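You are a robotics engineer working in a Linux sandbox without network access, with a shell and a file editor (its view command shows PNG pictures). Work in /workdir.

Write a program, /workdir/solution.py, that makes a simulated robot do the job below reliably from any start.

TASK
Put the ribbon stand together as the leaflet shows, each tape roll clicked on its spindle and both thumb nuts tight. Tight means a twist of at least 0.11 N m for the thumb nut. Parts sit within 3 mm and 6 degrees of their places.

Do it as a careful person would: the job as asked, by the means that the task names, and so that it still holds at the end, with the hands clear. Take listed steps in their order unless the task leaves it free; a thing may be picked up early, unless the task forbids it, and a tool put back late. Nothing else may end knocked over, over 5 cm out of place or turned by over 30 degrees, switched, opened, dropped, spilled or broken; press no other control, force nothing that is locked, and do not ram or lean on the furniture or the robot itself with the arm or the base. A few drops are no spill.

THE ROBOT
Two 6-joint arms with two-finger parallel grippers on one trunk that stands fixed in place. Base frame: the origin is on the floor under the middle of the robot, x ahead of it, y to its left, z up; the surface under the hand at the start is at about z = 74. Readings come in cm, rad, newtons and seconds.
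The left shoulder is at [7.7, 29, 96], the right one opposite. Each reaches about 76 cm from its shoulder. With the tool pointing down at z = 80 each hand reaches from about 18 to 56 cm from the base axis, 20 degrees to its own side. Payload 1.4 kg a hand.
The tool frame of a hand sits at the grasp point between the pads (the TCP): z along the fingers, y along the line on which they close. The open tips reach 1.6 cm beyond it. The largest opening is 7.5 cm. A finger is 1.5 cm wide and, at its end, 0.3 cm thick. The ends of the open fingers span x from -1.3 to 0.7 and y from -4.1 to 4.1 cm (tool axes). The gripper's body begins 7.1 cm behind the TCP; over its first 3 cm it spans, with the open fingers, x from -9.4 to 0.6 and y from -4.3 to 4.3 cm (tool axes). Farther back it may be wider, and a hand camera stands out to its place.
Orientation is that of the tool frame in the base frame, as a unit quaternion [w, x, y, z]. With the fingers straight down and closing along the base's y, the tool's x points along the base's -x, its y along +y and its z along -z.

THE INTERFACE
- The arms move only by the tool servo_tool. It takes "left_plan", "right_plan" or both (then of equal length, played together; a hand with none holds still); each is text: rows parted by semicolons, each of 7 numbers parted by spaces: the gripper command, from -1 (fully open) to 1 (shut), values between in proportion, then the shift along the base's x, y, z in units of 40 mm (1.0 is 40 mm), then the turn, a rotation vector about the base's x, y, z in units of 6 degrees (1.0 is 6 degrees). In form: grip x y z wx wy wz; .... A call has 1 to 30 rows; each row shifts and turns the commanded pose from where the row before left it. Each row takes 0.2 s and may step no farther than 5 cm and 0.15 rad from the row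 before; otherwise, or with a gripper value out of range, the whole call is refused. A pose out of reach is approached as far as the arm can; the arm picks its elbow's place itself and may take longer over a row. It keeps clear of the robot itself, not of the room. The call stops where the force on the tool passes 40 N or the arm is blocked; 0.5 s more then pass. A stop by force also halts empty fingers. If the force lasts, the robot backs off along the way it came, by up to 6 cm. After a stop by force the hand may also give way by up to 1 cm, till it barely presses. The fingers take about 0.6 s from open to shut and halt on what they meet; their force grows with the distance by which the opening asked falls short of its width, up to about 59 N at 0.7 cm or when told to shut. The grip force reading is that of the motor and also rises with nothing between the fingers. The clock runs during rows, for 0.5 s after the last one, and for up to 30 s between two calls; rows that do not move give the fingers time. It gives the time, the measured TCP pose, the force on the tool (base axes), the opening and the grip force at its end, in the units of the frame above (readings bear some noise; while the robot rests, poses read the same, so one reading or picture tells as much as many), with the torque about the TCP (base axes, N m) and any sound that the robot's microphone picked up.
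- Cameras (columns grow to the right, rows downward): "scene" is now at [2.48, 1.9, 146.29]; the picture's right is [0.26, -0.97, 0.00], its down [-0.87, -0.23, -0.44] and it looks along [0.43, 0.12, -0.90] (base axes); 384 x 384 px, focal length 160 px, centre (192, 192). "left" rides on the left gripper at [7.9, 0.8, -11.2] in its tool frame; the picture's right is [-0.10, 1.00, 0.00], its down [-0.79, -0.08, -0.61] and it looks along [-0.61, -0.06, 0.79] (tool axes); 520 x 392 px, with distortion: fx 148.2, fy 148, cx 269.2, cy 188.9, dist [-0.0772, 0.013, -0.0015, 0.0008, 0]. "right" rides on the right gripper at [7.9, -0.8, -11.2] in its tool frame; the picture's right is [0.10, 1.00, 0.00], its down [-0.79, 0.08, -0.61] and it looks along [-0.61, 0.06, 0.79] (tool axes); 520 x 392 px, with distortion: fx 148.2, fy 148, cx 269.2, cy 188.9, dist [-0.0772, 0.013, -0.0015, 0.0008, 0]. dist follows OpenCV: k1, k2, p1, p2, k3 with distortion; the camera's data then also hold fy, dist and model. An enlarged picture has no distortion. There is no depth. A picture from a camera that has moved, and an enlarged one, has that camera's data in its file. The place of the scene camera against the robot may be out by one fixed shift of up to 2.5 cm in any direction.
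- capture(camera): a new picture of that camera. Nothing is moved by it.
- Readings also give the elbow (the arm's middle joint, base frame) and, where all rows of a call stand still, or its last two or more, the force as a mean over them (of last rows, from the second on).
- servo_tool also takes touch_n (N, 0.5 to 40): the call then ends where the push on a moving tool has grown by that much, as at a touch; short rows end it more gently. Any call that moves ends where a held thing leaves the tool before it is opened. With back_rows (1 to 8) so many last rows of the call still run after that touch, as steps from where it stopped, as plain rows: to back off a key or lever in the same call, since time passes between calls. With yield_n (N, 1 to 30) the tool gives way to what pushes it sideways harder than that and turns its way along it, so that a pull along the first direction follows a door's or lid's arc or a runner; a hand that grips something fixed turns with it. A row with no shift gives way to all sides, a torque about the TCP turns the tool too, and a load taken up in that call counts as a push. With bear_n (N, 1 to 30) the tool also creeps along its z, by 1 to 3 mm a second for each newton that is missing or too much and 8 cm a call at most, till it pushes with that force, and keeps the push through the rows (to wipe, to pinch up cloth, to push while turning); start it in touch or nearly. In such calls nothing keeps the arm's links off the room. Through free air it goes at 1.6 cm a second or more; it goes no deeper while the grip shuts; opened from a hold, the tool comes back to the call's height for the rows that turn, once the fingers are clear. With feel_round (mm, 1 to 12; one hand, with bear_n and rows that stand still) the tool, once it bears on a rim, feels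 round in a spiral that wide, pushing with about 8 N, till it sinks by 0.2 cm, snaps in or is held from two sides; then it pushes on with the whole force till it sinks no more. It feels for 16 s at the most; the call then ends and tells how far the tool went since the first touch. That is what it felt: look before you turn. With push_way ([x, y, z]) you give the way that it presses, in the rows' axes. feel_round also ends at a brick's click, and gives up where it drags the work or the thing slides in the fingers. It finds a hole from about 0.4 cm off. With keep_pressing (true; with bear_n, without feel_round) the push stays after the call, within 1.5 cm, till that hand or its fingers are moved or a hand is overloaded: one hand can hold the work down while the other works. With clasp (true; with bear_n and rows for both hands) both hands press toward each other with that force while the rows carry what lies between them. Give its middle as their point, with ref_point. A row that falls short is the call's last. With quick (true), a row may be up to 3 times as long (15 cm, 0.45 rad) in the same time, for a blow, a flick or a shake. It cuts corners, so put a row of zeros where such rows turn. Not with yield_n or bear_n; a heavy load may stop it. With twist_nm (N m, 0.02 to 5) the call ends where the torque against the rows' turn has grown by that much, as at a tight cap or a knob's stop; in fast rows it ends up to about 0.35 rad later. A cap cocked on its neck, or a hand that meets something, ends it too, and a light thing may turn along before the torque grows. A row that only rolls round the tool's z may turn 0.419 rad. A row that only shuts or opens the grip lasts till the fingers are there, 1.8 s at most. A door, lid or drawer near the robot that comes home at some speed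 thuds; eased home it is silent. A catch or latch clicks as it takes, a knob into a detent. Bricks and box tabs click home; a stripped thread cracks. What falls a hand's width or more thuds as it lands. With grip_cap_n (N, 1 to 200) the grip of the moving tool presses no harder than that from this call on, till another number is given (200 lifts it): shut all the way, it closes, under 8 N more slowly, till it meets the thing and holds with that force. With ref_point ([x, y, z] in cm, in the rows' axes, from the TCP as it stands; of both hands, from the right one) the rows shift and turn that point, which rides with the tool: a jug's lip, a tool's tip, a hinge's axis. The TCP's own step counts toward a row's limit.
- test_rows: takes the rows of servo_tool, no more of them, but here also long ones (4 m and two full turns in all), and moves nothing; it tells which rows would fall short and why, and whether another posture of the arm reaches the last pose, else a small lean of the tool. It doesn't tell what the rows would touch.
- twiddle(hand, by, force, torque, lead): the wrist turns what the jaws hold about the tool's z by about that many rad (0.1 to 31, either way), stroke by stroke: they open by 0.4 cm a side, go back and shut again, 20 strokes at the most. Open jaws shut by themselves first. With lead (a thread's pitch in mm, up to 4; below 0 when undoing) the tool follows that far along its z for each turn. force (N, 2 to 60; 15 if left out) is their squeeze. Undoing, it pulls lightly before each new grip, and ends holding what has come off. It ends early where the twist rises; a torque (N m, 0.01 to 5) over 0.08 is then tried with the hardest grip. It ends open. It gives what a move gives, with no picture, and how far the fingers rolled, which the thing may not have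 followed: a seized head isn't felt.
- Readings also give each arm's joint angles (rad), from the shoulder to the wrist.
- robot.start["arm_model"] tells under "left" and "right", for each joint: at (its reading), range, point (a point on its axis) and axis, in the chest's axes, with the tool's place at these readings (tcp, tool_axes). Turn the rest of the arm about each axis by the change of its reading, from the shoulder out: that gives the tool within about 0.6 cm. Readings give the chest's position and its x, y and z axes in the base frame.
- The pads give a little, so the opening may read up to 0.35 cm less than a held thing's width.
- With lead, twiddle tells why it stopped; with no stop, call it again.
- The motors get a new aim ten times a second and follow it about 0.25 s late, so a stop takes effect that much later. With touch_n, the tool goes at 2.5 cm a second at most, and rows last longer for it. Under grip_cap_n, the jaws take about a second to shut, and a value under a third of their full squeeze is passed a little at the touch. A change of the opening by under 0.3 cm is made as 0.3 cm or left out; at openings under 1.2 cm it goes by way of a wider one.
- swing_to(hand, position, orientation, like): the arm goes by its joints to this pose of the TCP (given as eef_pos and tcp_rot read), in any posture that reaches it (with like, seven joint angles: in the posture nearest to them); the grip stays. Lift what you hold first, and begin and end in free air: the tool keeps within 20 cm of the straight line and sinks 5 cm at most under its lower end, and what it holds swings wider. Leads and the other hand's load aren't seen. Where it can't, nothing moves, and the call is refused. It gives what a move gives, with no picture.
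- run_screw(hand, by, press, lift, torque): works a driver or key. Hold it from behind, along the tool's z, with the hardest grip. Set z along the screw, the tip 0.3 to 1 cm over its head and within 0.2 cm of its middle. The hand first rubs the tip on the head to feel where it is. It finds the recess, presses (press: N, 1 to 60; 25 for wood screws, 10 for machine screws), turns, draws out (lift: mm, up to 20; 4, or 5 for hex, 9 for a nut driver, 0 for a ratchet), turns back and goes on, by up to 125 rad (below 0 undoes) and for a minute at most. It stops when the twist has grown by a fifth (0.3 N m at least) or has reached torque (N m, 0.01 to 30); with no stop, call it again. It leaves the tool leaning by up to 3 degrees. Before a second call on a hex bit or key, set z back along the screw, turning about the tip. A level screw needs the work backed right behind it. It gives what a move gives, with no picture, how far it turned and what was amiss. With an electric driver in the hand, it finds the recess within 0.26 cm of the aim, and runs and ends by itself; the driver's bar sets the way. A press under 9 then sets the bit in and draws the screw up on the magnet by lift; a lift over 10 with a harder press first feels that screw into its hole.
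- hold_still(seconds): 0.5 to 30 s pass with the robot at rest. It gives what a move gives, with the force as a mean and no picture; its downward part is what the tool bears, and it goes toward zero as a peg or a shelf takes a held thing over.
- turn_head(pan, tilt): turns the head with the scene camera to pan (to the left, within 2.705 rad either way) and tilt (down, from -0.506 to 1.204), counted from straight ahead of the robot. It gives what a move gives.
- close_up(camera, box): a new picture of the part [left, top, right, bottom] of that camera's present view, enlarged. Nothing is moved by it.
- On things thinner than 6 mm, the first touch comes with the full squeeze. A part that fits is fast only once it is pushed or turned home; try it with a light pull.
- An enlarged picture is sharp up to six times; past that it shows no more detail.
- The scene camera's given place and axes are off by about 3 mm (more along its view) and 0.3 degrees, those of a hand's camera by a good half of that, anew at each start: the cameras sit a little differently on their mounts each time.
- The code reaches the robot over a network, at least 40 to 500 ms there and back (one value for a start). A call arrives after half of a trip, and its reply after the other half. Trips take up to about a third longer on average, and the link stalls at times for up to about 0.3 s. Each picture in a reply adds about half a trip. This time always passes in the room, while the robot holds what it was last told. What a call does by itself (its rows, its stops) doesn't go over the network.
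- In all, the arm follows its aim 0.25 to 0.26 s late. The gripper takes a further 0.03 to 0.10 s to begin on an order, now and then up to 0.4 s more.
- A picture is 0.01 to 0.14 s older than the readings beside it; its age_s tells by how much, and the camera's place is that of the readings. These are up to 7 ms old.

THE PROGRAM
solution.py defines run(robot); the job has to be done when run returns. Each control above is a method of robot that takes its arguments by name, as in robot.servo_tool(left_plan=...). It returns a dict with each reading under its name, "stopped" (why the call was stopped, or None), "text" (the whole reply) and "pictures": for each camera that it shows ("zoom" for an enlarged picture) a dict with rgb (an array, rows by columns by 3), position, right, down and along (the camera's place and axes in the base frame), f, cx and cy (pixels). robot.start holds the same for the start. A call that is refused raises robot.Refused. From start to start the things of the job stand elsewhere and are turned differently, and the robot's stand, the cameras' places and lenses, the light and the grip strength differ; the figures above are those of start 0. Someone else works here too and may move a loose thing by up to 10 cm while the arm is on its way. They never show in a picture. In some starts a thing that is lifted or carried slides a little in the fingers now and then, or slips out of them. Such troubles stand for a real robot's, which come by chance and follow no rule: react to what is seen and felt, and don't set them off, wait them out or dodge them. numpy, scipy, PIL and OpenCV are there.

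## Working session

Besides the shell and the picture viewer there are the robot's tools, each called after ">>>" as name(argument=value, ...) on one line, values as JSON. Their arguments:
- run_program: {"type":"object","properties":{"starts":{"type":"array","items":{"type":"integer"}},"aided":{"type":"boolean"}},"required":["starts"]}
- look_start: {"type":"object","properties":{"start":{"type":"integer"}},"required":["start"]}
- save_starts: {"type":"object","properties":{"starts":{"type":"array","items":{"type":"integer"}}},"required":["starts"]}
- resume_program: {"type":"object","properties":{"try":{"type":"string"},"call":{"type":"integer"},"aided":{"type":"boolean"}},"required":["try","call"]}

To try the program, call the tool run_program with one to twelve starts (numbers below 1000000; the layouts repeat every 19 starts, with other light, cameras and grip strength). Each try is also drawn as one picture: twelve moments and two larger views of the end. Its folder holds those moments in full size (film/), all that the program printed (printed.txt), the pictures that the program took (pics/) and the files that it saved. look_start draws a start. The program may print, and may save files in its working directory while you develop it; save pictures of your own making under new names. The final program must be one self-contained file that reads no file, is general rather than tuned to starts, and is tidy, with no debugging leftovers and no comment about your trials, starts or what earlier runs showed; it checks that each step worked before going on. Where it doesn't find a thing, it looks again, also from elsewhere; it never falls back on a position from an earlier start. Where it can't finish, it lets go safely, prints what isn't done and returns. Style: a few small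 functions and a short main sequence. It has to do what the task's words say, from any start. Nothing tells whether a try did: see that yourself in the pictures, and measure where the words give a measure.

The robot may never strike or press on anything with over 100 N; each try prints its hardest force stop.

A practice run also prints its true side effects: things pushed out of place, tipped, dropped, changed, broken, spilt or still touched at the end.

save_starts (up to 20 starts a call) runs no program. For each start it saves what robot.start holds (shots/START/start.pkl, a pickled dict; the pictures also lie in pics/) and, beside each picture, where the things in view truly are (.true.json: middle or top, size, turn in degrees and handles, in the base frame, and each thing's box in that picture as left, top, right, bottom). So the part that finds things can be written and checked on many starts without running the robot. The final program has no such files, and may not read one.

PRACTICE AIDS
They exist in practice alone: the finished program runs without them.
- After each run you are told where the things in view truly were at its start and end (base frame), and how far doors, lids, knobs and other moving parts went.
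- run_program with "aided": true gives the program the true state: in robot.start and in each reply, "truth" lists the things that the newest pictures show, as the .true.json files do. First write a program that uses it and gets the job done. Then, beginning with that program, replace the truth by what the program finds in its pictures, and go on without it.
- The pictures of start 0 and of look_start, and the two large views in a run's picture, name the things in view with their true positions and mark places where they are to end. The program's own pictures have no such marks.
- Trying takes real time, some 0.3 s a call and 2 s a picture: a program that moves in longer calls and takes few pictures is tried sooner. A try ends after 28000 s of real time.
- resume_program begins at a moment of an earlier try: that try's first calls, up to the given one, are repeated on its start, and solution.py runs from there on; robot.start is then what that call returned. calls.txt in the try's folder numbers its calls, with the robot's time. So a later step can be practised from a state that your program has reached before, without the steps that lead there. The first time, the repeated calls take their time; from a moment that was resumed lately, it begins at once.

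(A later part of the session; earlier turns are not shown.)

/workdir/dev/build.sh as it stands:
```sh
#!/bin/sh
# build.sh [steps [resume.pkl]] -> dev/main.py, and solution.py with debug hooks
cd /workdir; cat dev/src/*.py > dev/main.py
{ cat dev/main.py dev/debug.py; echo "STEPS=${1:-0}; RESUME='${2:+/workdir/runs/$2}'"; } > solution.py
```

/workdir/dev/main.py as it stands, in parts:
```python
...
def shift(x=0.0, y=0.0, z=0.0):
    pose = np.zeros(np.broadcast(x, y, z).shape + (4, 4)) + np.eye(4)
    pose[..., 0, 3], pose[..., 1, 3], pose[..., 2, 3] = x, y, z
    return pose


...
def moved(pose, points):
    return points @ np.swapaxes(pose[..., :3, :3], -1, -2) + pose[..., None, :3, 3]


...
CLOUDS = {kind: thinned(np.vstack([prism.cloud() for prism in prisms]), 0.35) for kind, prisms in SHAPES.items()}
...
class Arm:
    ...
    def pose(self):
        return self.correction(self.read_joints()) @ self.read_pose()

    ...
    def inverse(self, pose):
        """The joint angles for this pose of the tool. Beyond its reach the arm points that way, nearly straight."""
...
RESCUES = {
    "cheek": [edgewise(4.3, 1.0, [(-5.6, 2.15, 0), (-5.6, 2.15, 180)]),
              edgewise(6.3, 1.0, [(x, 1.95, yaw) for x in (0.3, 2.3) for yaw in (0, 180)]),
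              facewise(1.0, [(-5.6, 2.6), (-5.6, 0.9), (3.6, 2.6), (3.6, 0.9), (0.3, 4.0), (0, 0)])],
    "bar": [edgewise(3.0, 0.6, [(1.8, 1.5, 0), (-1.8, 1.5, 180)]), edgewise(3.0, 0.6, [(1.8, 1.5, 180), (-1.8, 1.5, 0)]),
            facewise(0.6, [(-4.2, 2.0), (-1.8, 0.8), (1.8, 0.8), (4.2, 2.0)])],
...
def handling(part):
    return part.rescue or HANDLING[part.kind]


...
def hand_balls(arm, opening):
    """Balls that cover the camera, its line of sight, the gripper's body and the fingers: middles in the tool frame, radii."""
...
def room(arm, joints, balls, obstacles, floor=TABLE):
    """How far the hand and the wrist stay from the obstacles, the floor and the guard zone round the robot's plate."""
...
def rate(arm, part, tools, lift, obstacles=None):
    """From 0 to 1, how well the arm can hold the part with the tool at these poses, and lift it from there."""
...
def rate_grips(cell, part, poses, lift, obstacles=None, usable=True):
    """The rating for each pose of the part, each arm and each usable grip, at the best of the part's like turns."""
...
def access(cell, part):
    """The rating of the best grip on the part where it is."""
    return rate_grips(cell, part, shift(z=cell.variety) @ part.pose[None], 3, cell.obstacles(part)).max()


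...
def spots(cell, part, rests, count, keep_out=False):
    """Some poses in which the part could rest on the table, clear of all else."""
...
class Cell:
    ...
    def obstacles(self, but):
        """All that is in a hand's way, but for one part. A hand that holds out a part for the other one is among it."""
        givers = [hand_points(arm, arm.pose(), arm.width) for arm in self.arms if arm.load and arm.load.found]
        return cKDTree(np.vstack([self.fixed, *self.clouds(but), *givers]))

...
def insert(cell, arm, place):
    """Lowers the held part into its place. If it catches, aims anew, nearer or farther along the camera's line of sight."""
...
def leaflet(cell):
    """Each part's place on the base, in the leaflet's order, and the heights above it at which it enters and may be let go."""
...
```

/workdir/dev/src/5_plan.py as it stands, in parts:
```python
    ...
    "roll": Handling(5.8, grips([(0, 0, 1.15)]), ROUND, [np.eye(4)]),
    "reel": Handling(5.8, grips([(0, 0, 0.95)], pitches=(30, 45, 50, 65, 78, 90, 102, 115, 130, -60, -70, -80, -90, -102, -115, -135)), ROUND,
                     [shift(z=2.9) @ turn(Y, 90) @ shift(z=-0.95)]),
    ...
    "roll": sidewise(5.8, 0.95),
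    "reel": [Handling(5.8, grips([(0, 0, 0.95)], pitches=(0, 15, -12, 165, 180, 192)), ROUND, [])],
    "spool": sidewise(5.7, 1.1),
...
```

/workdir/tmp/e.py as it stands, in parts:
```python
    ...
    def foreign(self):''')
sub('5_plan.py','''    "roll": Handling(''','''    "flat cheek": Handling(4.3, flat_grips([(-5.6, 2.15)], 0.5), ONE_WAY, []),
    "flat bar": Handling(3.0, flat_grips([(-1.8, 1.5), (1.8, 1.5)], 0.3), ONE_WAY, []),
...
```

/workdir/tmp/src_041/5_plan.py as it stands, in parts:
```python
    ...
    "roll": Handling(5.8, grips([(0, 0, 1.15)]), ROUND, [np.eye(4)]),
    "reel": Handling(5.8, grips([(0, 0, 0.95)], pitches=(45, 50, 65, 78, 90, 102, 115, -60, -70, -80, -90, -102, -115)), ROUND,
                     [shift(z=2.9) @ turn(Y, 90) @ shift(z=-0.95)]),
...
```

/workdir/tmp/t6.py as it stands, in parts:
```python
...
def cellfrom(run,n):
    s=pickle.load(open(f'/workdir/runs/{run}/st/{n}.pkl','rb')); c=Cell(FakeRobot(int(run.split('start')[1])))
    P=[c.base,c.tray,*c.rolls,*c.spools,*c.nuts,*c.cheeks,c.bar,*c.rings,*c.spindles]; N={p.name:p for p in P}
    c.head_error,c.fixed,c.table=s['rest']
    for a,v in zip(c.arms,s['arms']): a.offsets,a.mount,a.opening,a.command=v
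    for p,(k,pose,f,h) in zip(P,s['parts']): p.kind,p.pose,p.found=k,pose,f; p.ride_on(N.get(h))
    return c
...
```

```bash
cd /workdir/tmp && cat > t10.py <<'E'
from t6 import *
cell=cellfrom('050_start503',506); part=cell.rolls[0]; places=leaflet(cell)
print(part.pose.round(2), part.found, access(cell,part))
part.rescue=RESCUES['reel'][0]; print(access(cell,part))
obs=cell.obstacles(part); h=handling(part)
for arm in cell.arms:
    tools=part.pose@h.turns[:,None]@h.grips
    r=rate(arm,part,tools,3); j=arm.inverse(shift(z=.4)@tools[r>0]); rm=room(arm,j,hand_balls(arm,7.5),obs)
    print(arm.side,(r>0).sum(),np.sort(rm)[::-1][:10].round(2))
d=norm(cell.fixed[:,:2]-part.pose[:2,3],axis=1); print(np.sort(d)[:5], cell.fixed[d.argsort()[:5]])
c=moved(cell.base.pose,CLOUDS['base']); print('base dist',norm(c[:,:2]-part.pose[:2,3],axis=1).min())
E
python3 t10.py; sed -n 1,12p sv.py | cut -c1-200
```

```text
[[ 0.95 -0.21 -0.24 47.27]
 [ 0.21  0.98 -0.01  6.52]
 [ 0.24 -0.04  0.97 74.63]
 [ 0.    0.    0.    1.  ]] True 0.45284925005154597
0.8494288583740034
left 49 [1.24 1.19 1.17 1.12 1.   0.96 0.93 0.89 0.82 0.77]
right 29 [ 0.93  0.82  0.77  0.68  0.14  0.14  0.09  0.06  0.02 -0.02]
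[12.74 12.74 12.76 12.79 12.82] [[60.    6.33 76.67]
 [60.    7.   76.67]
 [60.    5.67 76.67]
 [60.    7.67 76.67]
 [60.    5.   76.67]]
base dist 3.8731823113016515
import sys,pickle,time; sys.path.insert(0,'/workdir/dev')
import main; from main import *; from vis import *
np.set_printoptions(precision=2,suppress=True,linewidth=170)
def load(k):
    L=pickle.load(open((f'/workdir/runs/005_start{k}' if k<10 else f'/workdir/runs/008_start{k}')+'/log.pkl','rb'))
    T=[]
    for e in L:
        for t in e['truth']:
            if not any(t['name']==u['name'] and norm(np.subtract(t['centre'],u['centre']))<1 for u in T): T.append(t)
    return [View(e['pic'],camera_pose(e['pic'])) for e in [L[0]]+L[2:8]],T
def tp(t,z): return shift(*t['centre'][:2],z)@turn(Z,t['yaw'])
def corrected(k):
```

```bash
cd /workdir/tmp && cat > t10.py <<'E'
from t6 import *
cell=cellfrom('050_start503',506); part=cell.rolls[0]; places=leaflet(cell)
obs=cell.obstacles(part)
for v in (0,.35,.7,.9):
  here=rate_grips(cell,part,shift(z=v)@part.pose[None],3,obs)[0]; print(here.round(2))
pl=places[part]; print(rate_grips(cell,part,(pl.host.pose@pl.pose)[None],pl.entry+1,obs)[0].round(2))
poses=spots(cell,part,handling(part).rests,400)
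print(rate_grips(cell,part,poses,3,obs).max(0).round(2))
E
python3 t10.py; grep -n "def resting" -A8 ../dev/src/*.py | cut -c1-200
```

```text
[[0.45 0.   0.   0.   0.   0.   0.   0.   0.   0.   0.   0.   0.   0.   0.   0.  ]
 [0.45 0.   0.   0.   0.   0.   0.   0.   0.   0.   0.   0.   0.   0.   0.   0.  ]]
[[0.52 0.   0.   0.   0.   0.   0.   0.   0.   0.   0.   0.   0.   0.   0.   0.  ]
 [0.52 0.   0.   0.   0.   0.   0.   0.   0.   0.   0.   0.   0.   0.   0.   0.  ]]
[[0.52 0.   0.   0.   0.   0.   0.   0.   0.   0.   0.   0.   0.   0.   0.   0.  ]
 [0.52 0.   0.   0.   0.   0.   0.   0.   0.   0.   0.   0.   0.   0.   0.   0.  ]]
[[0.52 0.   0.   0.   0.   0.   0.   0.   0.   0.   0.   0.   0.   0.   0.   0.  ]
 [0.52 0.   0.   0.   0.   0.   0.   0.   0.   0.   0.   0.   0.   0.   0.   0.  ]]
[[0.   0.   0.   0.46 0.62 0.72 0.71 0.66 0.53 0.   0.   0.   0.22 0.38 0.41 0.14]
 [0.   0.   0.   0.   0.   0.   0.   0.   0.   0.46 0.32 0.   0.   0.   0.   0.  ]]
[[0.   0.44 0.61 0.86 0.97 1.   0.97 0.86 0.65 0.8  0.91 0.98 1.   0.97 0.86 0.56]
 [0.   0.21 0.36 0.74 0.65 0.95 0.75 0.86 0.65 0.8  0.91 0.79 0.68 0.86 0.86 0.22]]
../dev/src/1_geometry.py:208:    def resting(self, attitude):
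../dev/src/1_geometry.py-209-        """Its pose when it rests in this attitude on the origin."""
../dev/src/1_geometry.py-210-        return shift(*-self.middle(attitude)[:2], -moved(attitude, CLOUDS[self.kind])[:, Z].min()) @ attitude
../dev/src/1_geometry.py-211-
../dev/src/1_geometry.py-212-    def size(self):
../dev/src/1_geometry.py-213-        return norm(CLOUDS[self.kind] - CLOUDS[self.kind].mean(0), axis=1).max()
../dev/src/1_geometry.py-214-
../dev/src/1_geometry.py-215-    def edges(self):
../dev/src/1_geometry.py-216-        """Its own and its riders' edge samples, in its own frame."""
```

```bash
cd /workdir && python3 - <<'E'
import sys; sys.path.insert(0,'dev'); from sub import sub
sub('5_plan.py','pitches=(30, 45, 50, 65,','pitches=(45, 50, 65,','pitches=(0, 15, -12, 165, 180, 192)','pitches=(0, 15, 30, -12, 165, 180, 192)')
E
sh dev/build.sh 8 050_start503/st/506b.pkl
```

```text
(no output)
```

>>> resume_program(try="050_start503", call=506, aided=true)

```text
start 503: the program ran to its end; ended at 670 s after 128 calls; force stops 0; side effects: none; picture: runs/052_start503/film.png
truly, at the start (base frame, cm): ribbon stand base middle [45.5, 6.0, 78.3], turned -90.0 degrees; stand cheek middle [48.3, -12.4, 77.7], turned -90.0 degrees; stand cheek middle [48.3, -16.6, 77.7], turned -90.0 degrees; stand cheek middle [48.3, -20.8, 77.7], turned -90.0 degrees; tear bar middle [39.7, -17.6, 76.5], turned -90.0 degrees; tape spindle middle [34.9, -13.6, 77.0], turned -90.0 degrees; tape spindle middle [34.9, -21.1, 77.0], turned -90.0 degrees; pink ribbon spool middle [60.2, 30.2, 75.1], turned -136.0 degrees; gold ribbon spool middle [25.3, 33.5, 75.1], turned -57.0 degrees; purple ribbon spool middle [34.5, 36.0, 75.1], turned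 -96.0 degrees; teal ribbon spool middle [50.7, 25.6, 75.1], turned -83.0 degrees; spacer ring middle [28.9, -13.6, 77.0], turned -90.0 degrees; spacer ring middle [28.9, -21.1, 77.0], turned -90.0 degrees; red tape roll middle [31.3, 11.1, 74.9], turned -102.0 degrees; green tape roll middle [25.8, 0.4, 74.9], turned -144.0 degrees; thumb nut middle [55.3, 0.4, 74.9], turned 88.0 degrees
truly, at the end (base frame, cm): ribbon stand base middle [36.2, 7.5, 78.3], turned -79.0 degrees; stand cheek middle [33.7, 18.4, 78.1], turned -79.0 degrees; stand cheek middle [34.4, 14.8, 78.1], turned -79.0 degrees; stand cheek middle [35.1, 11.3, 78.1], turned -79.0 degrees; tear bar middle [29.9, 14.0, 80.0], turned -79.0 degrees; tape spindle middle [34.9, -21.1, 77.0], turned -90.0 degrees; pink ribbon spool middle [60.2, 30.2, 75.1], turned -136.0 degrees; gold ribbon spool middle [25.3, 33.5, 75.1], turned -57.0 degrees; purple ribbon spool middle [34.5, 36.0, 75.1], turned -96.0 degrees; teal ribbon spool middle [50.8, 25.6, 75.1], turned -83.0 degrees; spacer ring middle [28.9, -13.6, 77.0], turned -90.0 degrees; spacer ring middle [28.9, -21.1, 77.0], turned -90.0 degrees; red tape roll middle [36.3, 17.0, 80.2], turned 11.0 degrees; green tape roll middle [25.8, 0.4, 74.9], turned -144.0 degrees; thumb nut middle [55.3, 0.4, 74.9], turned 88.0 degrees; thumb nut middle [35.2, 47.9, 74.9], turned -39.0 degrees
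Setback: the red roll can't be handed over.
Setback: the red roll is not where it was.
```

```bash
cd /workdir && rm -f dev/NONUTS && sh dev/build.sh
```

```text
(no output)
```

>>> run_program(starts=[529,530,531,532,533,534,535,536,537,538,539,540], aided=false)

```text
start 529: the program ran to its end; ended at 1282 s after 1001 calls; force stops 0; side effects: none; picture: runs/053_start529/film.png
truly, at the start (base frame, cm): ribbon stand base middle [38.9, 13.8, 78.3], turned -98.0 degrees; stand cheek middle [42.7, -8.5, 77.7], turned -91.0 degrees; stand cheek middle [42.6, -12.6, 77.7], turned -91.0 degrees; stand cheek middle [42.5, -16.8, 77.7], turned -91.0 degrees; tear bar middle [34.0, -13.5, 76.5], turned -91.0 degrees; tape spindle middle [29.2, -9.4, 77.0], turned -91.0 degrees; tape spindle middle [29.1, -16.9, 77.0], turned -91.0 degrees; pink ribbon spool middle [36.0, 43.5, 75.1], turned -84.0 degrees; gold ribbon spool middle [55.1, 37.8, 75.1], turned -146.0 degrees; purple ribbon spool middle [37.4, 33.6, 75.1], turned 154.0 degrees; teal ribbon spool middle [56.9, 14.1, 75.1], turned -77.0 degrees; spacer ring middle [23.2, -9.2, 77.0], turned -91.0 degrees; spacer ring middle [23.1, -16.7, 77.0], turned -91.0 degrees; red tape roll middle [22.6, 15.6, 74.9], turned 159.0 degrees; green tape roll middle [21.9, 5.2, 74.9], turned -147.0 degrees; thumb nut middle [25.7, 23.7, 74.9], turned -64.0 degrees
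truly, at the end (base frame, cm): ribbon stand base middle [38.9, 13.8, 78.3], turned -98.0 degrees; stand cheek middle [39.9, 24.9, 78.1], turned -98.0 degrees; stand cheek middle [39.5, 21.3, 78.1], turned -97.0 degrees; stand cheek middle [39.0, 17.8, 78.1], turned -97.0 degrees; tear bar middle [34.9, 21.9, 80.0], turned -98.0 degrees; tape spindle middle [41.9, 22.8, 80.2], turned -7.0 degrees; tape spindle middle [41.4, 19.2, 80.2], turned 172.0 degrees; pink ribbon spool middle [39.1, 11.9, 77.3], turned 132.0 degrees; gold ribbon spool middle [38.2, 4.5, 77.3], turned 174.0 degrees; purple ribbon spool middle [39.1, 11.9, 80.3], turned 56.0 degrees; teal ribbon spool middle [38.2, 4.5, 80.3], turned -175.0 degrees; spacer ring middle [39.2, 11.9, 78.8], turned -158.0 degrees; spacer ring middle [38.1, 4.6, 78.8], turned 83.0 degrees; red tape roll middle [41.9, 22.8, 80.2], turned 173.0 degrees; green tape roll middle [41.4, 19.2, 80.2], turned 172.0 degrees; thumb nut middle [39.1, 11.9, 82.5], turned -158.0 degrees
The ribbon stand is put together.

start 530: the program ran to its end; ended at 1455 s after 1076 calls; force stops 0; side effects: none; picture: runs/053_start530/film.png
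truly, at the start (base frame, cm): ribbon stand base middle [50.5, 1.0, 78.3], turned -90.0 degrees; stand cheek middle [48.4, -20.9, 77.7], turned -93.0 degrees; stand cheek middle [48.2, -25.1, 77.7], turned -93.0 degrees; stand cheek middle [47.9, -29.3, 77.7], turned -93.0 degrees; tear bar middle [39.5, -25.6, 76.5], turned -93.0 degrees; tape spindle middle [34.9, -21.4, 77.0], turned -93.0 degrees; tape spindle middle [34.5, -28.8, 77.0], turned -93.0 degrees; pink ribbon spool middle [38.7, 21.7, 75.1], turned -65.0 degrees; gold ribbon spool middle [48.3, 32.3, 75.1], turned -154.0 degrees; purple ribbon spool middle [62.3, 27.6, 75.1], turned -145.0 degrees; teal ribbon spool middle [65.4, 1.0, 75.1], turned -44.0 degrees; spacer ring middle [29.0, -21.0, 77.0], turned -93.0 degrees; spacer ring middle [28.5, -28.5, 77.0], turned -93.0 degrees; red tape roll middle [29.4, 0.3, 74.9], turned 20.0 degrees; green tape roll middle [38.3, -8.1, 74.9], turned 12.0 degrees; thumb nut middle [30.3, 8.8, 74.9], turned 142.0 degrees
truly, at the end (base frame, cm): ribbon stand base middle [39.7, -0.6, 78.3], turned -90.0 degrees; stand cheek middle [39.3, 10.6, 78.1], turned -90.0 degrees; stand cheek middle [39.3, 7.0, 78.1], turned -90.0 degrees; stand cheek middle [39.3, 3.4, 78.1], turned -90.0 degrees; tear bar middle [34.7, 7.1, 80.0], turned 90.0 degrees; tape spindle middle [41.5, 8.8, 80.2], turned 179.0 degrees; tape spindle middle [41.4, 5.1, 80.2], turned 180.0 degrees; pink ribbon spool middle [40.2, -2.3, 77.3], turned 118.0 degrees; gold ribbon spool middle [40.2, -9.7, 77.3], turned 159.0 degrees; purple ribbon spool middle [40.2, -2.3, 80.3], turned -155.0 degrees; teal ribbon spool middle [40.1, -9.8, 80.3], turned -17.0 degrees; spacer ring middle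 [40.2, -2.4, 78.8], turned 0.0 degrees; spacer ring middle [40.1, -9.8, 78.8], turned 76.0 degrees; red tape roll middle [41.5, 8.8, 80.2], turned 179.0 degrees; green tape roll middle [41.4, 5.1, 80.2], turned 0.0 degrees; thumb nut middle [40.2, -2.4, 82.5], turned 75.0 degrees
The ribbon stand is put together.

start 531: the program ran to its end; ended at 1328 s after 1053 calls; force stops 0; side effects: none; picture: runs/053_start531/film.png
truly, at the start (base frame, cm): ribbon stand base middle [47.9, 11.6, 78.3], turned 109.0 degrees; stand cheek middle [53.6, -9.9, 77.7], turned -96.0 degrees; stand cheek middle [53.1, -14.1, 77.7], turned -96.0 degrees; stand cheek middle [52.7, -18.2, 77.7], turned -96.0 degrees; tear bar middle [44.5, -14.1, 76.5], turned -96.0 degrees; tape spindle middle [40.2, -9.6, 77.0], turned -96.0 degrees; tape spindle middle [39.3, -17.0, 77.0], turned -96.0 degrees; pink ribbon spool middle [53.0, 43.1, 75.1], turned -73.0 degrees; gold ribbon spool middle [44.5, 33.8, 75.1], turned -60.0 degrees; purple ribbon spool middle [31.9, 33.2, 75.1], turned 145.0 degrees; teal ribbon spool middle [58.6, 31.8, 75.1], turned 173.0 degrees; spacer ring middle [34.2, -8.9, 77.0], turned -96.0 degrees; spacer ring middle [33.3, -16.3, 77.0], turned -96.0 degrees; red tape roll middle [26.4, 12.6, 74.9], turned -16.0 degrees; green tape roll middle [29.9, 1.1, 74.9], turned -91.0 degrees; thumb nut middle [33.8, 16.1, 74.9], turned -172.0 degrees
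truly, at the end (base frame, cm): ribbon stand base middle [42.0, 11.3, 78.3], turned 58.0 degrees; stand cheek middle [36.5, 1.6, 78.1], turned 58.0 degrees; stand cheek middle [38.4, 4.7, 78.1], turned 59.0 degrees; stand cheek middle [40.2, 7.7, 78.1], turned 59.0 degrees; tear bar middle [42.3, 2.3, 80.0], turned -121.0 degrees; tape spindle middle [35.6, 4.3, 80.2], turned -32.0 degrees; tape spindle middle [37.5, 7.4, 80.2], turned -31.0 degrees; pink ribbon spool middle [42.4, 13.1, 77.3], turned -150.0 degrees; gold ribbon spool middle [46.3, 19.4, 77.3], turned -77.0 degrees; purple ribbon spool middle [42.6, 13.2, 80.3], turned -159.0 degrees; teal ribbon spool middle [46.3, 19.4, 80.3], turned -130.0 degrees; spacer ring middle [42.4, 13.2, 78.8], turned 59.0 degrees; spacer ring middle [46.4, 19.4, 78.8], turned -92.0 degrees; red tape roll middle [35.6, 4.3, 80.2], turned -32.0 degrees; green tape roll middle [37.5, 7.4, 80.2], turned 149.0 degrees; thumb nut middle [42.5, 13.1, 82.5], turned -122.0 degrees
The ribbon stand is put together.

start 532: the program ran to its end; ended at 639 s after 615 calls; force stops 0; side effects: none; picture: runs/053_start532/film.png
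truly, at the start (base frame, cm): ribbon stand base middle [43.7, 15.2, 78.3], turned 15.0 degrees; stand cheek middle [49.6, -10.6, 77.7], turned -90.0 degrees; stand cheek middle [49.5, -14.8, 77.7], turned -90.0 degrees; stand cheek middle [49.5, -19.0, 77.7], turned -90.0 degrees; tear bar middle [40.9, -15.7, 76.5], turned -90.0 degrees; tape spindle middle [36.2, -11.7, 77.0], turned -90.0 degrees; tape spindle middle [36.1, -19.2, 77.0], turned -90.0 degrees; pink ribbon spool middle [35.5, 44.8, 75.1], turned 28.0 degrees; gold ribbon spool middle [26.4, 33.9, 75.1], turned -58.0 degrees; purple ribbon spool middle [54.9, 37.1, 75.1], turned 141.0 degrees; teal ribbon spool middle [42.3, 32.5, 75.1], turned 143.0 degrees; spacer ring middle [30.2, -11.6, 77.0], turned -90.0 degrees; spacer ring middle [30.1, -19.1, 77.0], turned -90.0 degrees; red tape roll middle [23.2, 19.1, 74.9], turned -91.0 degrees; green tape roll middle [20.7, -3.2, 74.9], turned -67.0 degrees; thumb nut middle [30.8, 0.9, 74.9], turned -21.0 degrees
truly, at the end (base frame, cm): ribbon stand base middle [41.1, 14.9, 78.3], turned 25.0 degrees; stand cheek middle [31.2, 9.8, 78.1], turned 26.0 degrees; stand cheek middle [34.4, 11.3, 78.1], turned 26.0 degrees; stand cheek middle [37.7, 12.9, 78.1], turned 26.0 degrees; tear bar middle [36.4, 7.2, 80.0], turned -155.0 degrees; tape spindle middle [36.1, -11.7, 77.0], turned -90.0 degrees; tape spindle middle [36.1, -19.2, 77.0], turned -90.0 degrees; pink ribbon spool middle [35.5, 44.8, 75.1], turned 28.0 degrees; gold ribbon spool middle [26.4, 33.9, 75.1], turned -58.0 degrees; purple ribbon spool middle [54.9, 37.1, 75.1], turned 141.0 degrees; teal ribbon spool middle [42.3, 32.5, 75.1], turned 143.0 degrees; spacer ring middle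 [30.1, -11.6, 77.0], turned -90.0 degrees; spacer ring middle [30.1, -19.1, 77.0], turned -90.0 degrees; red tape roll middle [21.7, 9.3, 74.9], turned -88.0 degrees; green tape roll middle [20.7, -3.2, 74.9], turned -67.0 degrees; thumb nut middle [30.8, 0.9, 74.9], turned -21.0 degrees
Setback: the red roll is not where it was.
Setback: the fingers don't get down to the red roll.
Setback: the fingers don't get down to the red roll.
Setback: the fingers don't get down to the red roll.
Setback: the fingers don't get down to the red roll.
Setback: the fingers don't get down to the red roll.
Setback: the fingers don't get down to the red roll.
Setback: the fingers don't get down to the red roll.
Setback: the fingers don't get down to the red roll.
Setback: the fingers don't get down to the red roll.
Setback: the fingers don't get down to the red roll.
Setback: the fingers don't get down to the red roll.
Setback: the fingers don't get down to the red roll.
Setback: the fingers don't get down to the red roll.
Not done: red roll, green roll, pink spool, gold spool, ring 1, ring 2, purple spool, teal spool, nut 1, nut 2.

start 533: the program ran to its end; ended at 1189 s after 975 calls; force stops 0; side effects: none; picture: runs/053_start533/film.png
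truly, at the start (base frame, cm): ribbon stand base middle [39.5, -0.5, 78.3], turned -92.0 degrees; stand cheek middle [49.0, -20.7, 77.7], turned -94.0 degrees; stand cheek middle [48.7, -24.8, 77.7], turned -94.0 degrees; stand cheek middle [48.3, -29.0, 77.7], turned -94.0 degrees; tear bar middle [40.0, -25.2, 76.5], turned -94.0 degrees; tape spindle middle [35.5, -20.8, 77.0], turned -94.0 degrees; tape spindle middle [35.0, -28.3, 77.0], turned -94.0 degrees; pink ribbon spool middle [24.7, 20.1, 75.1], turned -43.0 degrees; gold ribbon spool middle [53.8, 17.6, 75.1], turned -79.0 degrees; purple ribbon spool middle [41.9, 23.0, 75.1], turned -143.0 degrees; teal ribbon spool middle [41.4, 32.5, 75.1], turned 16.0 degrees; spacer ring middle [29.5, -20.4, 77.0], turned -94.0 degrees; spacer ring middle [29.0, -27.9, 77.0], turned -94.0 degrees; red tape roll middle [26.9, 8.4, 74.9], turned -87.0 degrees; green tape roll middle [26.4, -8.9, 74.9], turned -110.0 degrees; thumb nut middle [55.1, 9.7, 74.9], turned 99.0 degrees
truly, at the end (base frame, cm): ribbon stand base middle [39.6, -0.5, 78.3], turned -92.0 degrees; stand cheek middle [39.6, 10.7, 78.1], turned -92.0 degrees; stand cheek middle [39.4, 7.1, 78.1], turned -93.0 degrees; stand cheek middle [39.3, 3.5, 78.1], turned -92.0 degrees; tear bar middle [34.8, 7.3, 80.0], turned 88.0 degrees; tape spindle middle [41.7, 8.7, 80.2], turned 178.0 degrees; tape spindle middle [41.6, 5.3, 80.2], turned 178.0 degrees; pink ribbon spool middle [39.9, -2.3, 77.3], turned -76.0 degrees; gold ribbon spool middle [39.7, -9.8, 77.3], turned -51.0 degrees; purple ribbon spool middle [39.9, -2.4, 80.3], turned -125.0 degrees; teal ribbon spool middle [39.8, -9.7, 80.3], turned 14.0 degrees; spacer ring middle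 [39.9, -2.3, 78.8], turned -178.0 degrees; spacer ring middle [39.8, -9.8, 78.8], turned -31.0 degrees; red tape roll middle [41.7, 8.7, 80.2], turned 178.0 degrees; green tape roll middle [41.6, 5.3, 80.2], turned 178.0 degrees; thumb nut middle [40.0, -2.3, 82.5], turned 12.0 degrees
The ribbon stand is put together.

start 534: the program ran to its end; ended at 1310 s after 1108 calls; force stops 0; side effects: none; picture: runs/053_start534/film.png
truly, at the start (base frame, cm): ribbon stand base middle [53.6, 4.8, 78.3], turned -47.0 degrees; stand cheek middle [53.2, -15.3, 77.7], turned -93.0 degrees; stand cheek middle [53.0, -19.5, 77.7], turned -93.0 degrees; stand cheek middle [52.7, -23.7, 77.7], turned -93.0 degrees; tear bar middle [44.3, -20.1, 76.5], turned -93.0 degrees; tape spindle middle [39.7, -15.8, 77.0], turned -93.0 degrees; tape spindle middle [39.3, -23.3, 77.0], turned -93.0 degrees; pink ribbon spool middle [38.0, 27.9, 75.1], turned 139.0 degrees; gold ribbon spool middle [45.2, 37.7, 75.1], turned -94.0 degrees; purple ribbon spool middle [71.3, 36.5, 75.1], turned 111.0 degrees; teal ribbon spool middle [58.2, 30.5, 75.1], turned -55.0 degrees; spacer ring middle [33.7, -15.5, 77.0], turned -93.0 degrees; spacer ring middle [33.3, -23.0, 77.0], turned -93.0 degrees; red tape roll middle [33.5, 3.1, 74.9], turned -86.0 degrees; green tape roll middle [35.0, -5.7, 74.9], turned 90.0 degrees; thumb nut middle [34.7, 11.7, 74.9], turned -72.0 degrees
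truly, at the end (base frame, cm): ribbon stand base middle [38.4, 16.2, 78.3], turned -17.0 degrees; stand cheek middle [27.6, 19.2, 78.1], turned -17.0 degrees; stand cheek middle [31.0, 18.1, 78.1], turned -17.0 degrees; stand cheek middle [34.5, 17.0, 78.1], turned -17.0 degrees; tear bar middle [29.7, 13.7, 80.0], turned 163.0 degrees; tape spindle middle [30.0, 20.7, 80.2], turned -107.0 degrees; tape spindle middle [33.5, 19.7, 80.2], turned -107.0 degrees; pink ribbon spool middle [40.3, 16.2, 77.3], turned 94.0 degrees; gold ribbon spool middle [47.2, 14.0, 77.3], turned 133.0 degrees; purple ribbon spool middle [40.3, 16.1, 80.3], turned 47.0 degrees; teal ribbon spool middle [47.3, 14.0, 80.3], turned -11.0 degrees; spacer ring middle [40.3, 16.2, 78.8], turned -15.0 degrees; spacer ring middle [47.3, 14.0, 78.8], turned -121.0 degrees; red tape roll middle [30.0, 20.7, 80.2], turned -107.0 degrees; green tape roll middle [33.5, 19.7, 80.2], turned 73.0 degrees; thumb nut middle [40.2, 16.2, 82.5], turned -77.0 degrees
The ribbon stand is put together.

start 535: the program ran to its end; ended at 1411 s after 997 calls; force stops 0; side effects: none; picture: runs/053_start535/film.png
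truly, at the start (base frame, cm): ribbon stand base middle [40.5, 6.0, 78.3], turned -90.0 degrees; stand cheek middle [44.5, -14.2, 77.7], turned -87.0 degrees; stand cheek middle [44.7, -18.3, 77.7], turned -87.0 degrees; stand cheek middle [44.9, -22.5, 77.7], turned -87.0 degrees; tear bar middle [36.2, -19.7, 76.5], turned -87.0 degrees; tape spindle middle [31.2, -15.9, 77.0], turned -87.0 degrees; tape spindle middle [31.5, -23.4, 77.0], turned -87.0 degrees; pink ribbon spool middle [41.8, 25.7, 75.1], turned 112.0 degrees; gold ribbon spool middle [48.2, 35.6, 75.1], turned 55.0 degrees; purple ribbon spool middle [26.4, 25.9, 75.1], turned 65.0 degrees; teal ribbon spool middle [26.1, 35.2, 75.1], turned 58.0 degrees; spacer ring middle [25.2, -16.2, 77.0], turned -87.0 degrees; spacer ring middle [25.5, -23.7, 77.0], turned -87.0 degrees; red tape roll middle [24.9, 11.1, 74.9], turned 41.0 degrees; green tape roll middle [20.6, 0.4, 74.9], turned -110.0 degrees; thumb nut middle [53.0, 9.9, 74.9], turned -113.0 degrees
truly, at the end (base frame, cm): ribbon stand base middle [40.4, 6.0, 78.3], turned -90.0 degrees; stand cheek middle [40.1, 17.2, 78.1], turned -90.0 degrees; stand cheek middle [40.1, 13.6, 78.1], turned -90.0 degrees; stand cheek middle [40.1, 10.0, 78.1], turned -91.0 degrees; tear bar middle [35.5, 13.7, 80.0], turned -90.0 degrees; tape spindle middle [42.3, 15.4, 80.2], turned 180.0 degrees; tape spindle middle [42.3, 11.7, 80.2], turned 180.0 degrees; pink ribbon spool middle [41.0, 4.3, 77.3], turned 22.0 degrees; gold ribbon spool middle [41.0, -3.2, 77.3], turned -21.0 degrees; purple ribbon spool middle [41.0, 4.2, 80.3], turned 80.0 degrees; teal ribbon spool middle [40.9, -3.2, 80.3], turned -138.0 degrees; spacer ring middle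 [40.9, 4.2, 78.8], turned -150.0 degrees; spacer ring middle [40.9, -3.2, 78.8], turned -16.0 degrees; red tape roll middle [42.3, 15.4, 80.2], turned 179.0 degrees; green tape roll middle [42.3, 11.7, 80.2], turned 180.0 degrees; thumb nut middle [40.9, 4.2, 82.5], turned 150.0 degrees
The ribbon stand is put together.

start 536: the program ran to its end; ended at 1604 s after 1327 calls; force stops 0; side effects: none; picture: runs/053_start536/film.png
truly, at the start (base frame, cm): ribbon stand base middle [55.6, 12.5, 78.3], turned -91.0 degrees; stand cheek middle [58.4, -6.3, 77.7], turned -85.0 degrees; stand cheek middle [58.8, -10.4, 77.7], turned -85.0 degrees; stand cheek middle [59.1, -14.6, 77.7], turned -85.0 degrees; tear bar middle [50.3, -12.2, 76.5], turned -85.0 degrees; tape spindle middle [45.2, -8.6, 77.0], turned -85.0 degrees; tape spindle middle [45.8, -16.1, 77.0], turned -85.0 degrees; pink ribbon spool middle [73.9, 37.3, 75.1], turned -79.0 degrees; gold ribbon spool middle [64.6, 35.5, 75.1], turned 151.0 degrees; purple ribbon spool middle [51.8, 34.6, 75.1], turned 138.0 degrees; teal ribbon spool middle [70.0, 26.0, 75.1], turned 150.0 degrees; spacer ring middle [39.2, -9.2, 77.0], turned -85.0 degrees; spacer ring middle [39.8, -16.6, 77.0], turned -85.0 degrees; red tape roll middle [41.3, 13.4, 74.9], turned -12.0 degrees; green tape roll middle [70.5, 6.7, 74.9], turned -146.0 degrees; thumb nut middle [35.3, 20.2, 74.9], turned 178.0 degrees
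truly, at the end (base frame, cm): ribbon stand base middle [37.3, 11.9, 78.3], turned -82.0 degrees; stand cheek middle [35.3, 22.9, 78.1], turned -81.0 degrees; stand cheek middle [35.8, 19.3, 78.1], turned -81.0 degrees; stand cheek middle [36.3, 15.8, 78.1], turned -81.0 degrees; tear bar middle [31.2, 18.6, 80.0], turned -82.0 degrees; tape spindle middle [37.7, 21.4, 80.2], turned -172.0 degrees; tape spindle middle [38.2, 18.0, 80.2], turned -172.0 degrees; pink ribbon spool middle [38.1, 10.2, 77.3], turned -26.0 degrees; gold ribbon spool middle [39.2, 2.8, 77.3], turned 37.0 degrees; purple ribbon spool middle [38.1, 10.1, 80.3], turned 133.0 degrees; teal ribbon spool middle [39.1, 2.8, 80.3], turned 41.0 degrees; spacer ring middle [38.0, 10.2, 78.8], turned -111.0 degrees; spacer ring middle [39.1, 2.9, 78.8], turned -111.0 degrees; red tape roll middle [37.7, 21.4, 80.2], turned 9.0 degrees; green tape roll middle [38.2, 18.0, 80.2], turned -172.0 degrees; thumb nut middle [39.1, 2.9, 82.5], turned -111.0 degrees
Setback: the fingers don't get down to the gold spool.
The ribbon stand is put together.

start 537: the program ran to its end; ended at 1847 s after 1183 calls; force stops 0; side effects: none; picture: runs/053_start537/film.png
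truly, at the start (base frame, cm): ribbon stand base middle [51.8, -4.1, 78.3], turned -91.0 degrees; stand cheek middle [54.3, -24.1, 77.7], turned -90.0 degrees; stand cheek middle [54.3, -28.3, 77.7], turned -90.0 degrees; stand cheek middle [54.3, -32.5, 77.7], turned -90.0 degrees; tear bar middle [45.7, -29.3, 76.5], turned -90.0 degrees; tape spindle middle [40.9, -25.4, 77.0], turned -90.0 degrees; tape spindle middle [40.9, -32.9, 77.0], turned -90.0 degrees; pink ribbon spool middle [59.4, 27.2, 75.1], turned 154.0 degrees; gold ribbon spool middle [48.4, 21.0, 75.1], turned -63.0 degrees; purple ribbon spool middle [37.8, 9.3, 75.1], turned 91.0 degrees; teal ribbon spool middle [63.8, 17.7, 75.1], turned 172.0 degrees; spacer ring middle [34.9, -25.4, 77.0], turned -90.0 degrees; spacer ring middle [34.9, -32.9, 77.0], turned -90.0 degrees; red tape roll middle [31.4, -3.0, 74.9], turned 176.0 degrees; green tape roll middle [33.1, -13.5, 74.9], turned -32.0 degrees; thumb nut middle [38.9, 21.7, 74.9], turned -161.0 degrees
truly, at the end (base frame, cm): ribbon stand base middle [42.7, -4.4, 78.3], turned -89.0 degrees; stand cheek middle [42.1, 6.8, 78.1], turned -89.0 degrees; stand cheek middle [42.2, 3.2, 78.1], turned -88.0 degrees; stand cheek middle [42.2, -0.4, 78.1], turned -89.0 degrees; tear bar middle [37.6, 3.1, 80.0], turned -89.0 degrees; tape spindle middle [44.3, 5.1, 80.2], turned -178.0 degrees; tape spindle middle [44.4, 1.4, 80.2], turned -179.0 degrees; pink ribbon spool middle [43.4, -6.2, 77.3], turned 114.0 degrees; gold ribbon spool middle [43.4, -13.6, 77.3], turned -109.0 degrees; purple ribbon spool middle [43.3, -6.2, 80.3], turned 65.0 degrees; teal ribbon spool middle [43.4, -13.6, 80.3], turned 127.0 degrees; spacer ring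 middle [43.3, -6.2, 78.8], turned -109.0 degrees; spacer ring middle [43.4, -13.6, 78.8], turned 62.0 degrees; red tape roll middle [44.3, 5.1, 80.2], turned 2.0 degrees; green tape roll middle [44.4, 1.4, 80.2], turned -179.0 degrees; thumb nut middle [43.3, -6.2, 82.5], turned -163.0 degrees
Setback: the pink spool is not where it was.
The ribbon stand is put together.

start 538: the program ran to its end; ended at 1390 s after 1012 calls; force stops 1, the hardest at 40 N; side effects: none; picture: runs/053_start538/film.png
truly, at the start (base frame, cm): ribbon stand base middle [40.5, 1.0, 78.3], turned -90.0 degrees; stand cheek middle [47.3, -17.5, 77.7], turned -91.0 degrees; stand cheek middle [47.3, -21.7, 77.7], turned -91.0 degrees; stand cheek middle [47.2, -25.9, 77.7], turned -91.0 degrees; tear bar middle [38.7, -22.5, 76.5], turned -91.0 degrees; tape spindle middle [33.9, -18.5, 77.0], turned -91.0 degrees; tape spindle middle [33.8, -26.0, 77.0], turned -91.0 degrees; pink ribbon spool middle [44.6, 23.6, 75.1], turned 146.0 degrees; gold ribbon spool middle [55.8, 7.9, 75.1], turned 173.0 degrees; purple ribbon spool middle [34.7, 31.5, 75.1], turned 113.0 degrees; teal ribbon spool middle [60.9, 29.7, 75.1], turned -2.0 degrees; spacer ring middle [27.9, -18.4, 77.0], turned -91.0 degrees; spacer ring middle [27.8, -25.9, 77.0], turned -91.0 degrees; red tape roll middle [22.4, 26.8, 74.9], turned -89.0 degrees; green tape roll middle [23.8, 2.8, 74.9], turned -83.0 degrees; thumb nut middle [36.5, 19.2, 74.9], turned 82.0 degrees
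truly, at the end (base frame, cm): ribbon stand base middle [40.5, 1.0, 78.3], turned -90.0 degrees; stand cheek middle [40.1, 12.2, 78.1], turned -90.0 degrees; stand cheek middle [40.1, 8.6, 78.1], turned -90.0 degrees; stand cheek middle [40.1, 5.0, 78.1], turned -90.0 degrees; tear bar middle [35.5, 8.6, 80.0], turned -90.0 degrees; tape spindle middle [42.3, 10.4, 80.2], turned -179.0 degrees; tape spindle middle [42.4, 6.7, 80.2], turned -180.0 degrees; pink ribbon spool middle [41.0, -0.8, 77.3], turned -5.0 degrees; gold ribbon spool middle [41.1, -8.2, 77.3], turned -174.0 degrees; purple ribbon spool middle [41.0, -0.8, 80.3], turned 47.0 degrees; teal ribbon spool middle [40.9, -8.2, 80.3], turned -91.0 degrees; spacer ring middle [41.0, -0.8, 78.8], turned -163.0 degrees; spacer ring middle [41.1, -8.2, 78.8], turned -104.0 degrees; red tape roll middle [42.3, 10.4, 80.2], turned 0.0 degrees; green tape roll middle [42.4, 6.7, 80.2], turned -180.0 degrees; thumb nut middle [41.0, -0.8, 82.5], turned 135.0 degrees
Setback: the purple spool is not where it was.
The ribbon stand is put together.

start 539: the program ran to its end; ended at 1324 s after 1114 calls; force stops 0; side effects: none; picture: runs/053_start539/film.png
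truly, at the start (base frame, cm): ribbon stand base middle [45.8, -0.1, 78.3], turned -92.0 degrees; stand cheek middle [54.0, -20.0, 77.7], turned -95.0 degrees; stand cheek middle [53.6, -24.2, 77.7], turned -95.0 degrees; stand cheek middle [53.2, -28.4, 77.7], turned -95.0 degrees; tear bar middle [44.9, -24.4, 76.5], turned -95.0 degrees; tape spindle middle [40.5, -19.9, 77.0], turned -95.0 degrees; tape spindle middle [39.8, -27.4, 77.0], turned -95.0 degrees; pink ribbon spool middle [40.1, 24.5, 75.1], turned -161.0 degrees; gold ribbon spool middle [34.6, 36.4, 75.1], turned 63.0 degrees; purple ribbon spool middle [53.1, 26.9, 75.1], turned 60.0 degrees; teal ribbon spool middle [61.7, 9.8, 75.1], turned -132.0 degrees; spacer ring middle [34.6, -19.4, 77.0], turned -95.0 degrees; spacer ring middle [33.9, -26.9, 77.0], turned -95.0 degrees; red tape roll middle [31.8, 5.1, 74.9], turned -154.0 degrees; green tape roll middle [31.4, -5.3, 74.9], turned -87.0 degrees; thumb nut middle [29.5, 15.4, 74.9], turned 15.0 degrees
truly, at the end (base frame, cm): ribbon stand base middle [38.5, 3.9, 78.3], turned -93.0 degrees; stand cheek middle [38.7, 15.2, 78.1], turned -93.0 degrees; stand cheek middle [38.5, 11.5, 78.1], turned -93.0 degrees; stand cheek middle [38.3, 8.0, 78.1], turned -93.0 degrees; tear bar middle [33.9, 11.8, 80.0], turned -93.0 degrees; tape spindle middle [40.8, 13.1, 80.2], turned 177.0 degrees; tape spindle middle [40.6, 9.7, 80.2], turned 177.0 degrees; pink ribbon spool middle [38.9, 2.2, 77.3], turned 108.0 degrees; gold ribbon spool middle [38.5, -5.3, 77.3], turned -104.0 degrees; purple ribbon spool middle [38.9, 2.2, 80.3], turned 47.0 degrees; teal ribbon spool middle [38.4, -5.3, 80.3], turned 147.0 degrees; spacer ring middle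 [38.9, 2.2, 78.8], turned 29.0 degrees; spacer ring middle [38.4, -5.3, 78.8], turned 29.0 degrees; red tape roll middle [40.8, 13.1, 80.2], turned -3.0 degrees; green tape roll middle [40.6, 9.7, 80.2], turned -3.0 degrees; thumb nut middle [38.4, -5.3, 82.5], turned 13.0 degrees
Setback: the red roll is not where it was.
Setback: the left arm can't get through.
The ribbon stand is put together.

start 540: the program ran to its end; ended at 1661 s after 1150 calls; force stops 0; side effects: none; picture: runs/053_start540/film.png
truly, at the start (base frame, cm): ribbon stand base middle [52.8, 0.1, 78.3], turned 2.0 degrees; stand cheek middle [55.4, -12.0, 77.7], turned -86.0 degrees; stand cheek middle [55.7, -16.2, 77.7], turned -86.0 degrees; stand cheek middle [56.0, -20.4, 77.7], turned -86.0 degrees; tear bar middle [47.2, -17.9, 76.5], turned -86.0 degrees; tape spindle middle [42.1, -14.2, 77.0], turned -86.0 degrees; tape spindle middle [42.7, -21.7, 77.0], turned -86.0 degrees; pink ribbon spool middle [67.0, 25.6, 75.1], turned -93.0 degrees; gold ribbon spool middle [45.0, 23.4, 75.1], turned 173.0 degrees; purple ribbon spool middle [33.7, 31.3, 75.1], turned 116.0 degrees; teal ribbon spool middle [47.8, 33.4, 75.1], turned 56.0 degrees; spacer ring middle [36.1, -14.7, 77.0], turned -86.0 degrees; spacer ring middle [36.7, -22.1, 77.0], turned -86.0 degrees; red tape roll middle [37.2, 14.3, 74.9], turned 134.0 degrees; green tape roll middle [51.8, 14.6, 74.9], turned -112.0 degrees; thumb nut middle [34.2, 6.5, 74.9], turned 63.0 degrees
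truly, at the end (base frame, cm): ribbon stand base middle [38.3, 12.8, 78.3], turned -1.0 degrees; stand cheek middle [27.1, 12.6, 78.1], turned -1.0 degrees; stand cheek middle [30.7, 12.6, 78.1], turned -1.0 degrees; stand cheek middle [34.3, 12.5, 78.1], turned -1.0 degrees; tear bar middle [30.5, 8.0, 80.0], turned 179.0 degrees; tape spindle middle [29.0, 14.7, 80.2], turned -91.0 degrees; tape spindle middle [32.6, 14.7, 80.2], turned -91.0 degrees; pink ribbon spool middle [40.1, 13.4, 77.3], turned -138.0 degrees; gold ribbon spool middle [47.5, 13.1, 77.3], turned 69.0 degrees; purple ribbon spool middle [40.2, 13.3, 80.3], turned 136.0 degrees; teal ribbon spool middle [47.5, 13.1, 80.3], turned -92.0 degrees; spacer ring middle [40.1, 13.3, 78.8], turned 27.0 degrees; spacer ring middle [47.5, 13.2, 78.8], turned -17.0 degrees; red tape roll middle [29.0, 14.7, 80.2], turned 89.0 degrees; green tape roll middle [32.6, 14.7, 80.2], turned 89.0 degrees; thumb nut middle [40.1, 13.3, 82.5], turned 59.0 degrees
The ribbon stand is put together.
```

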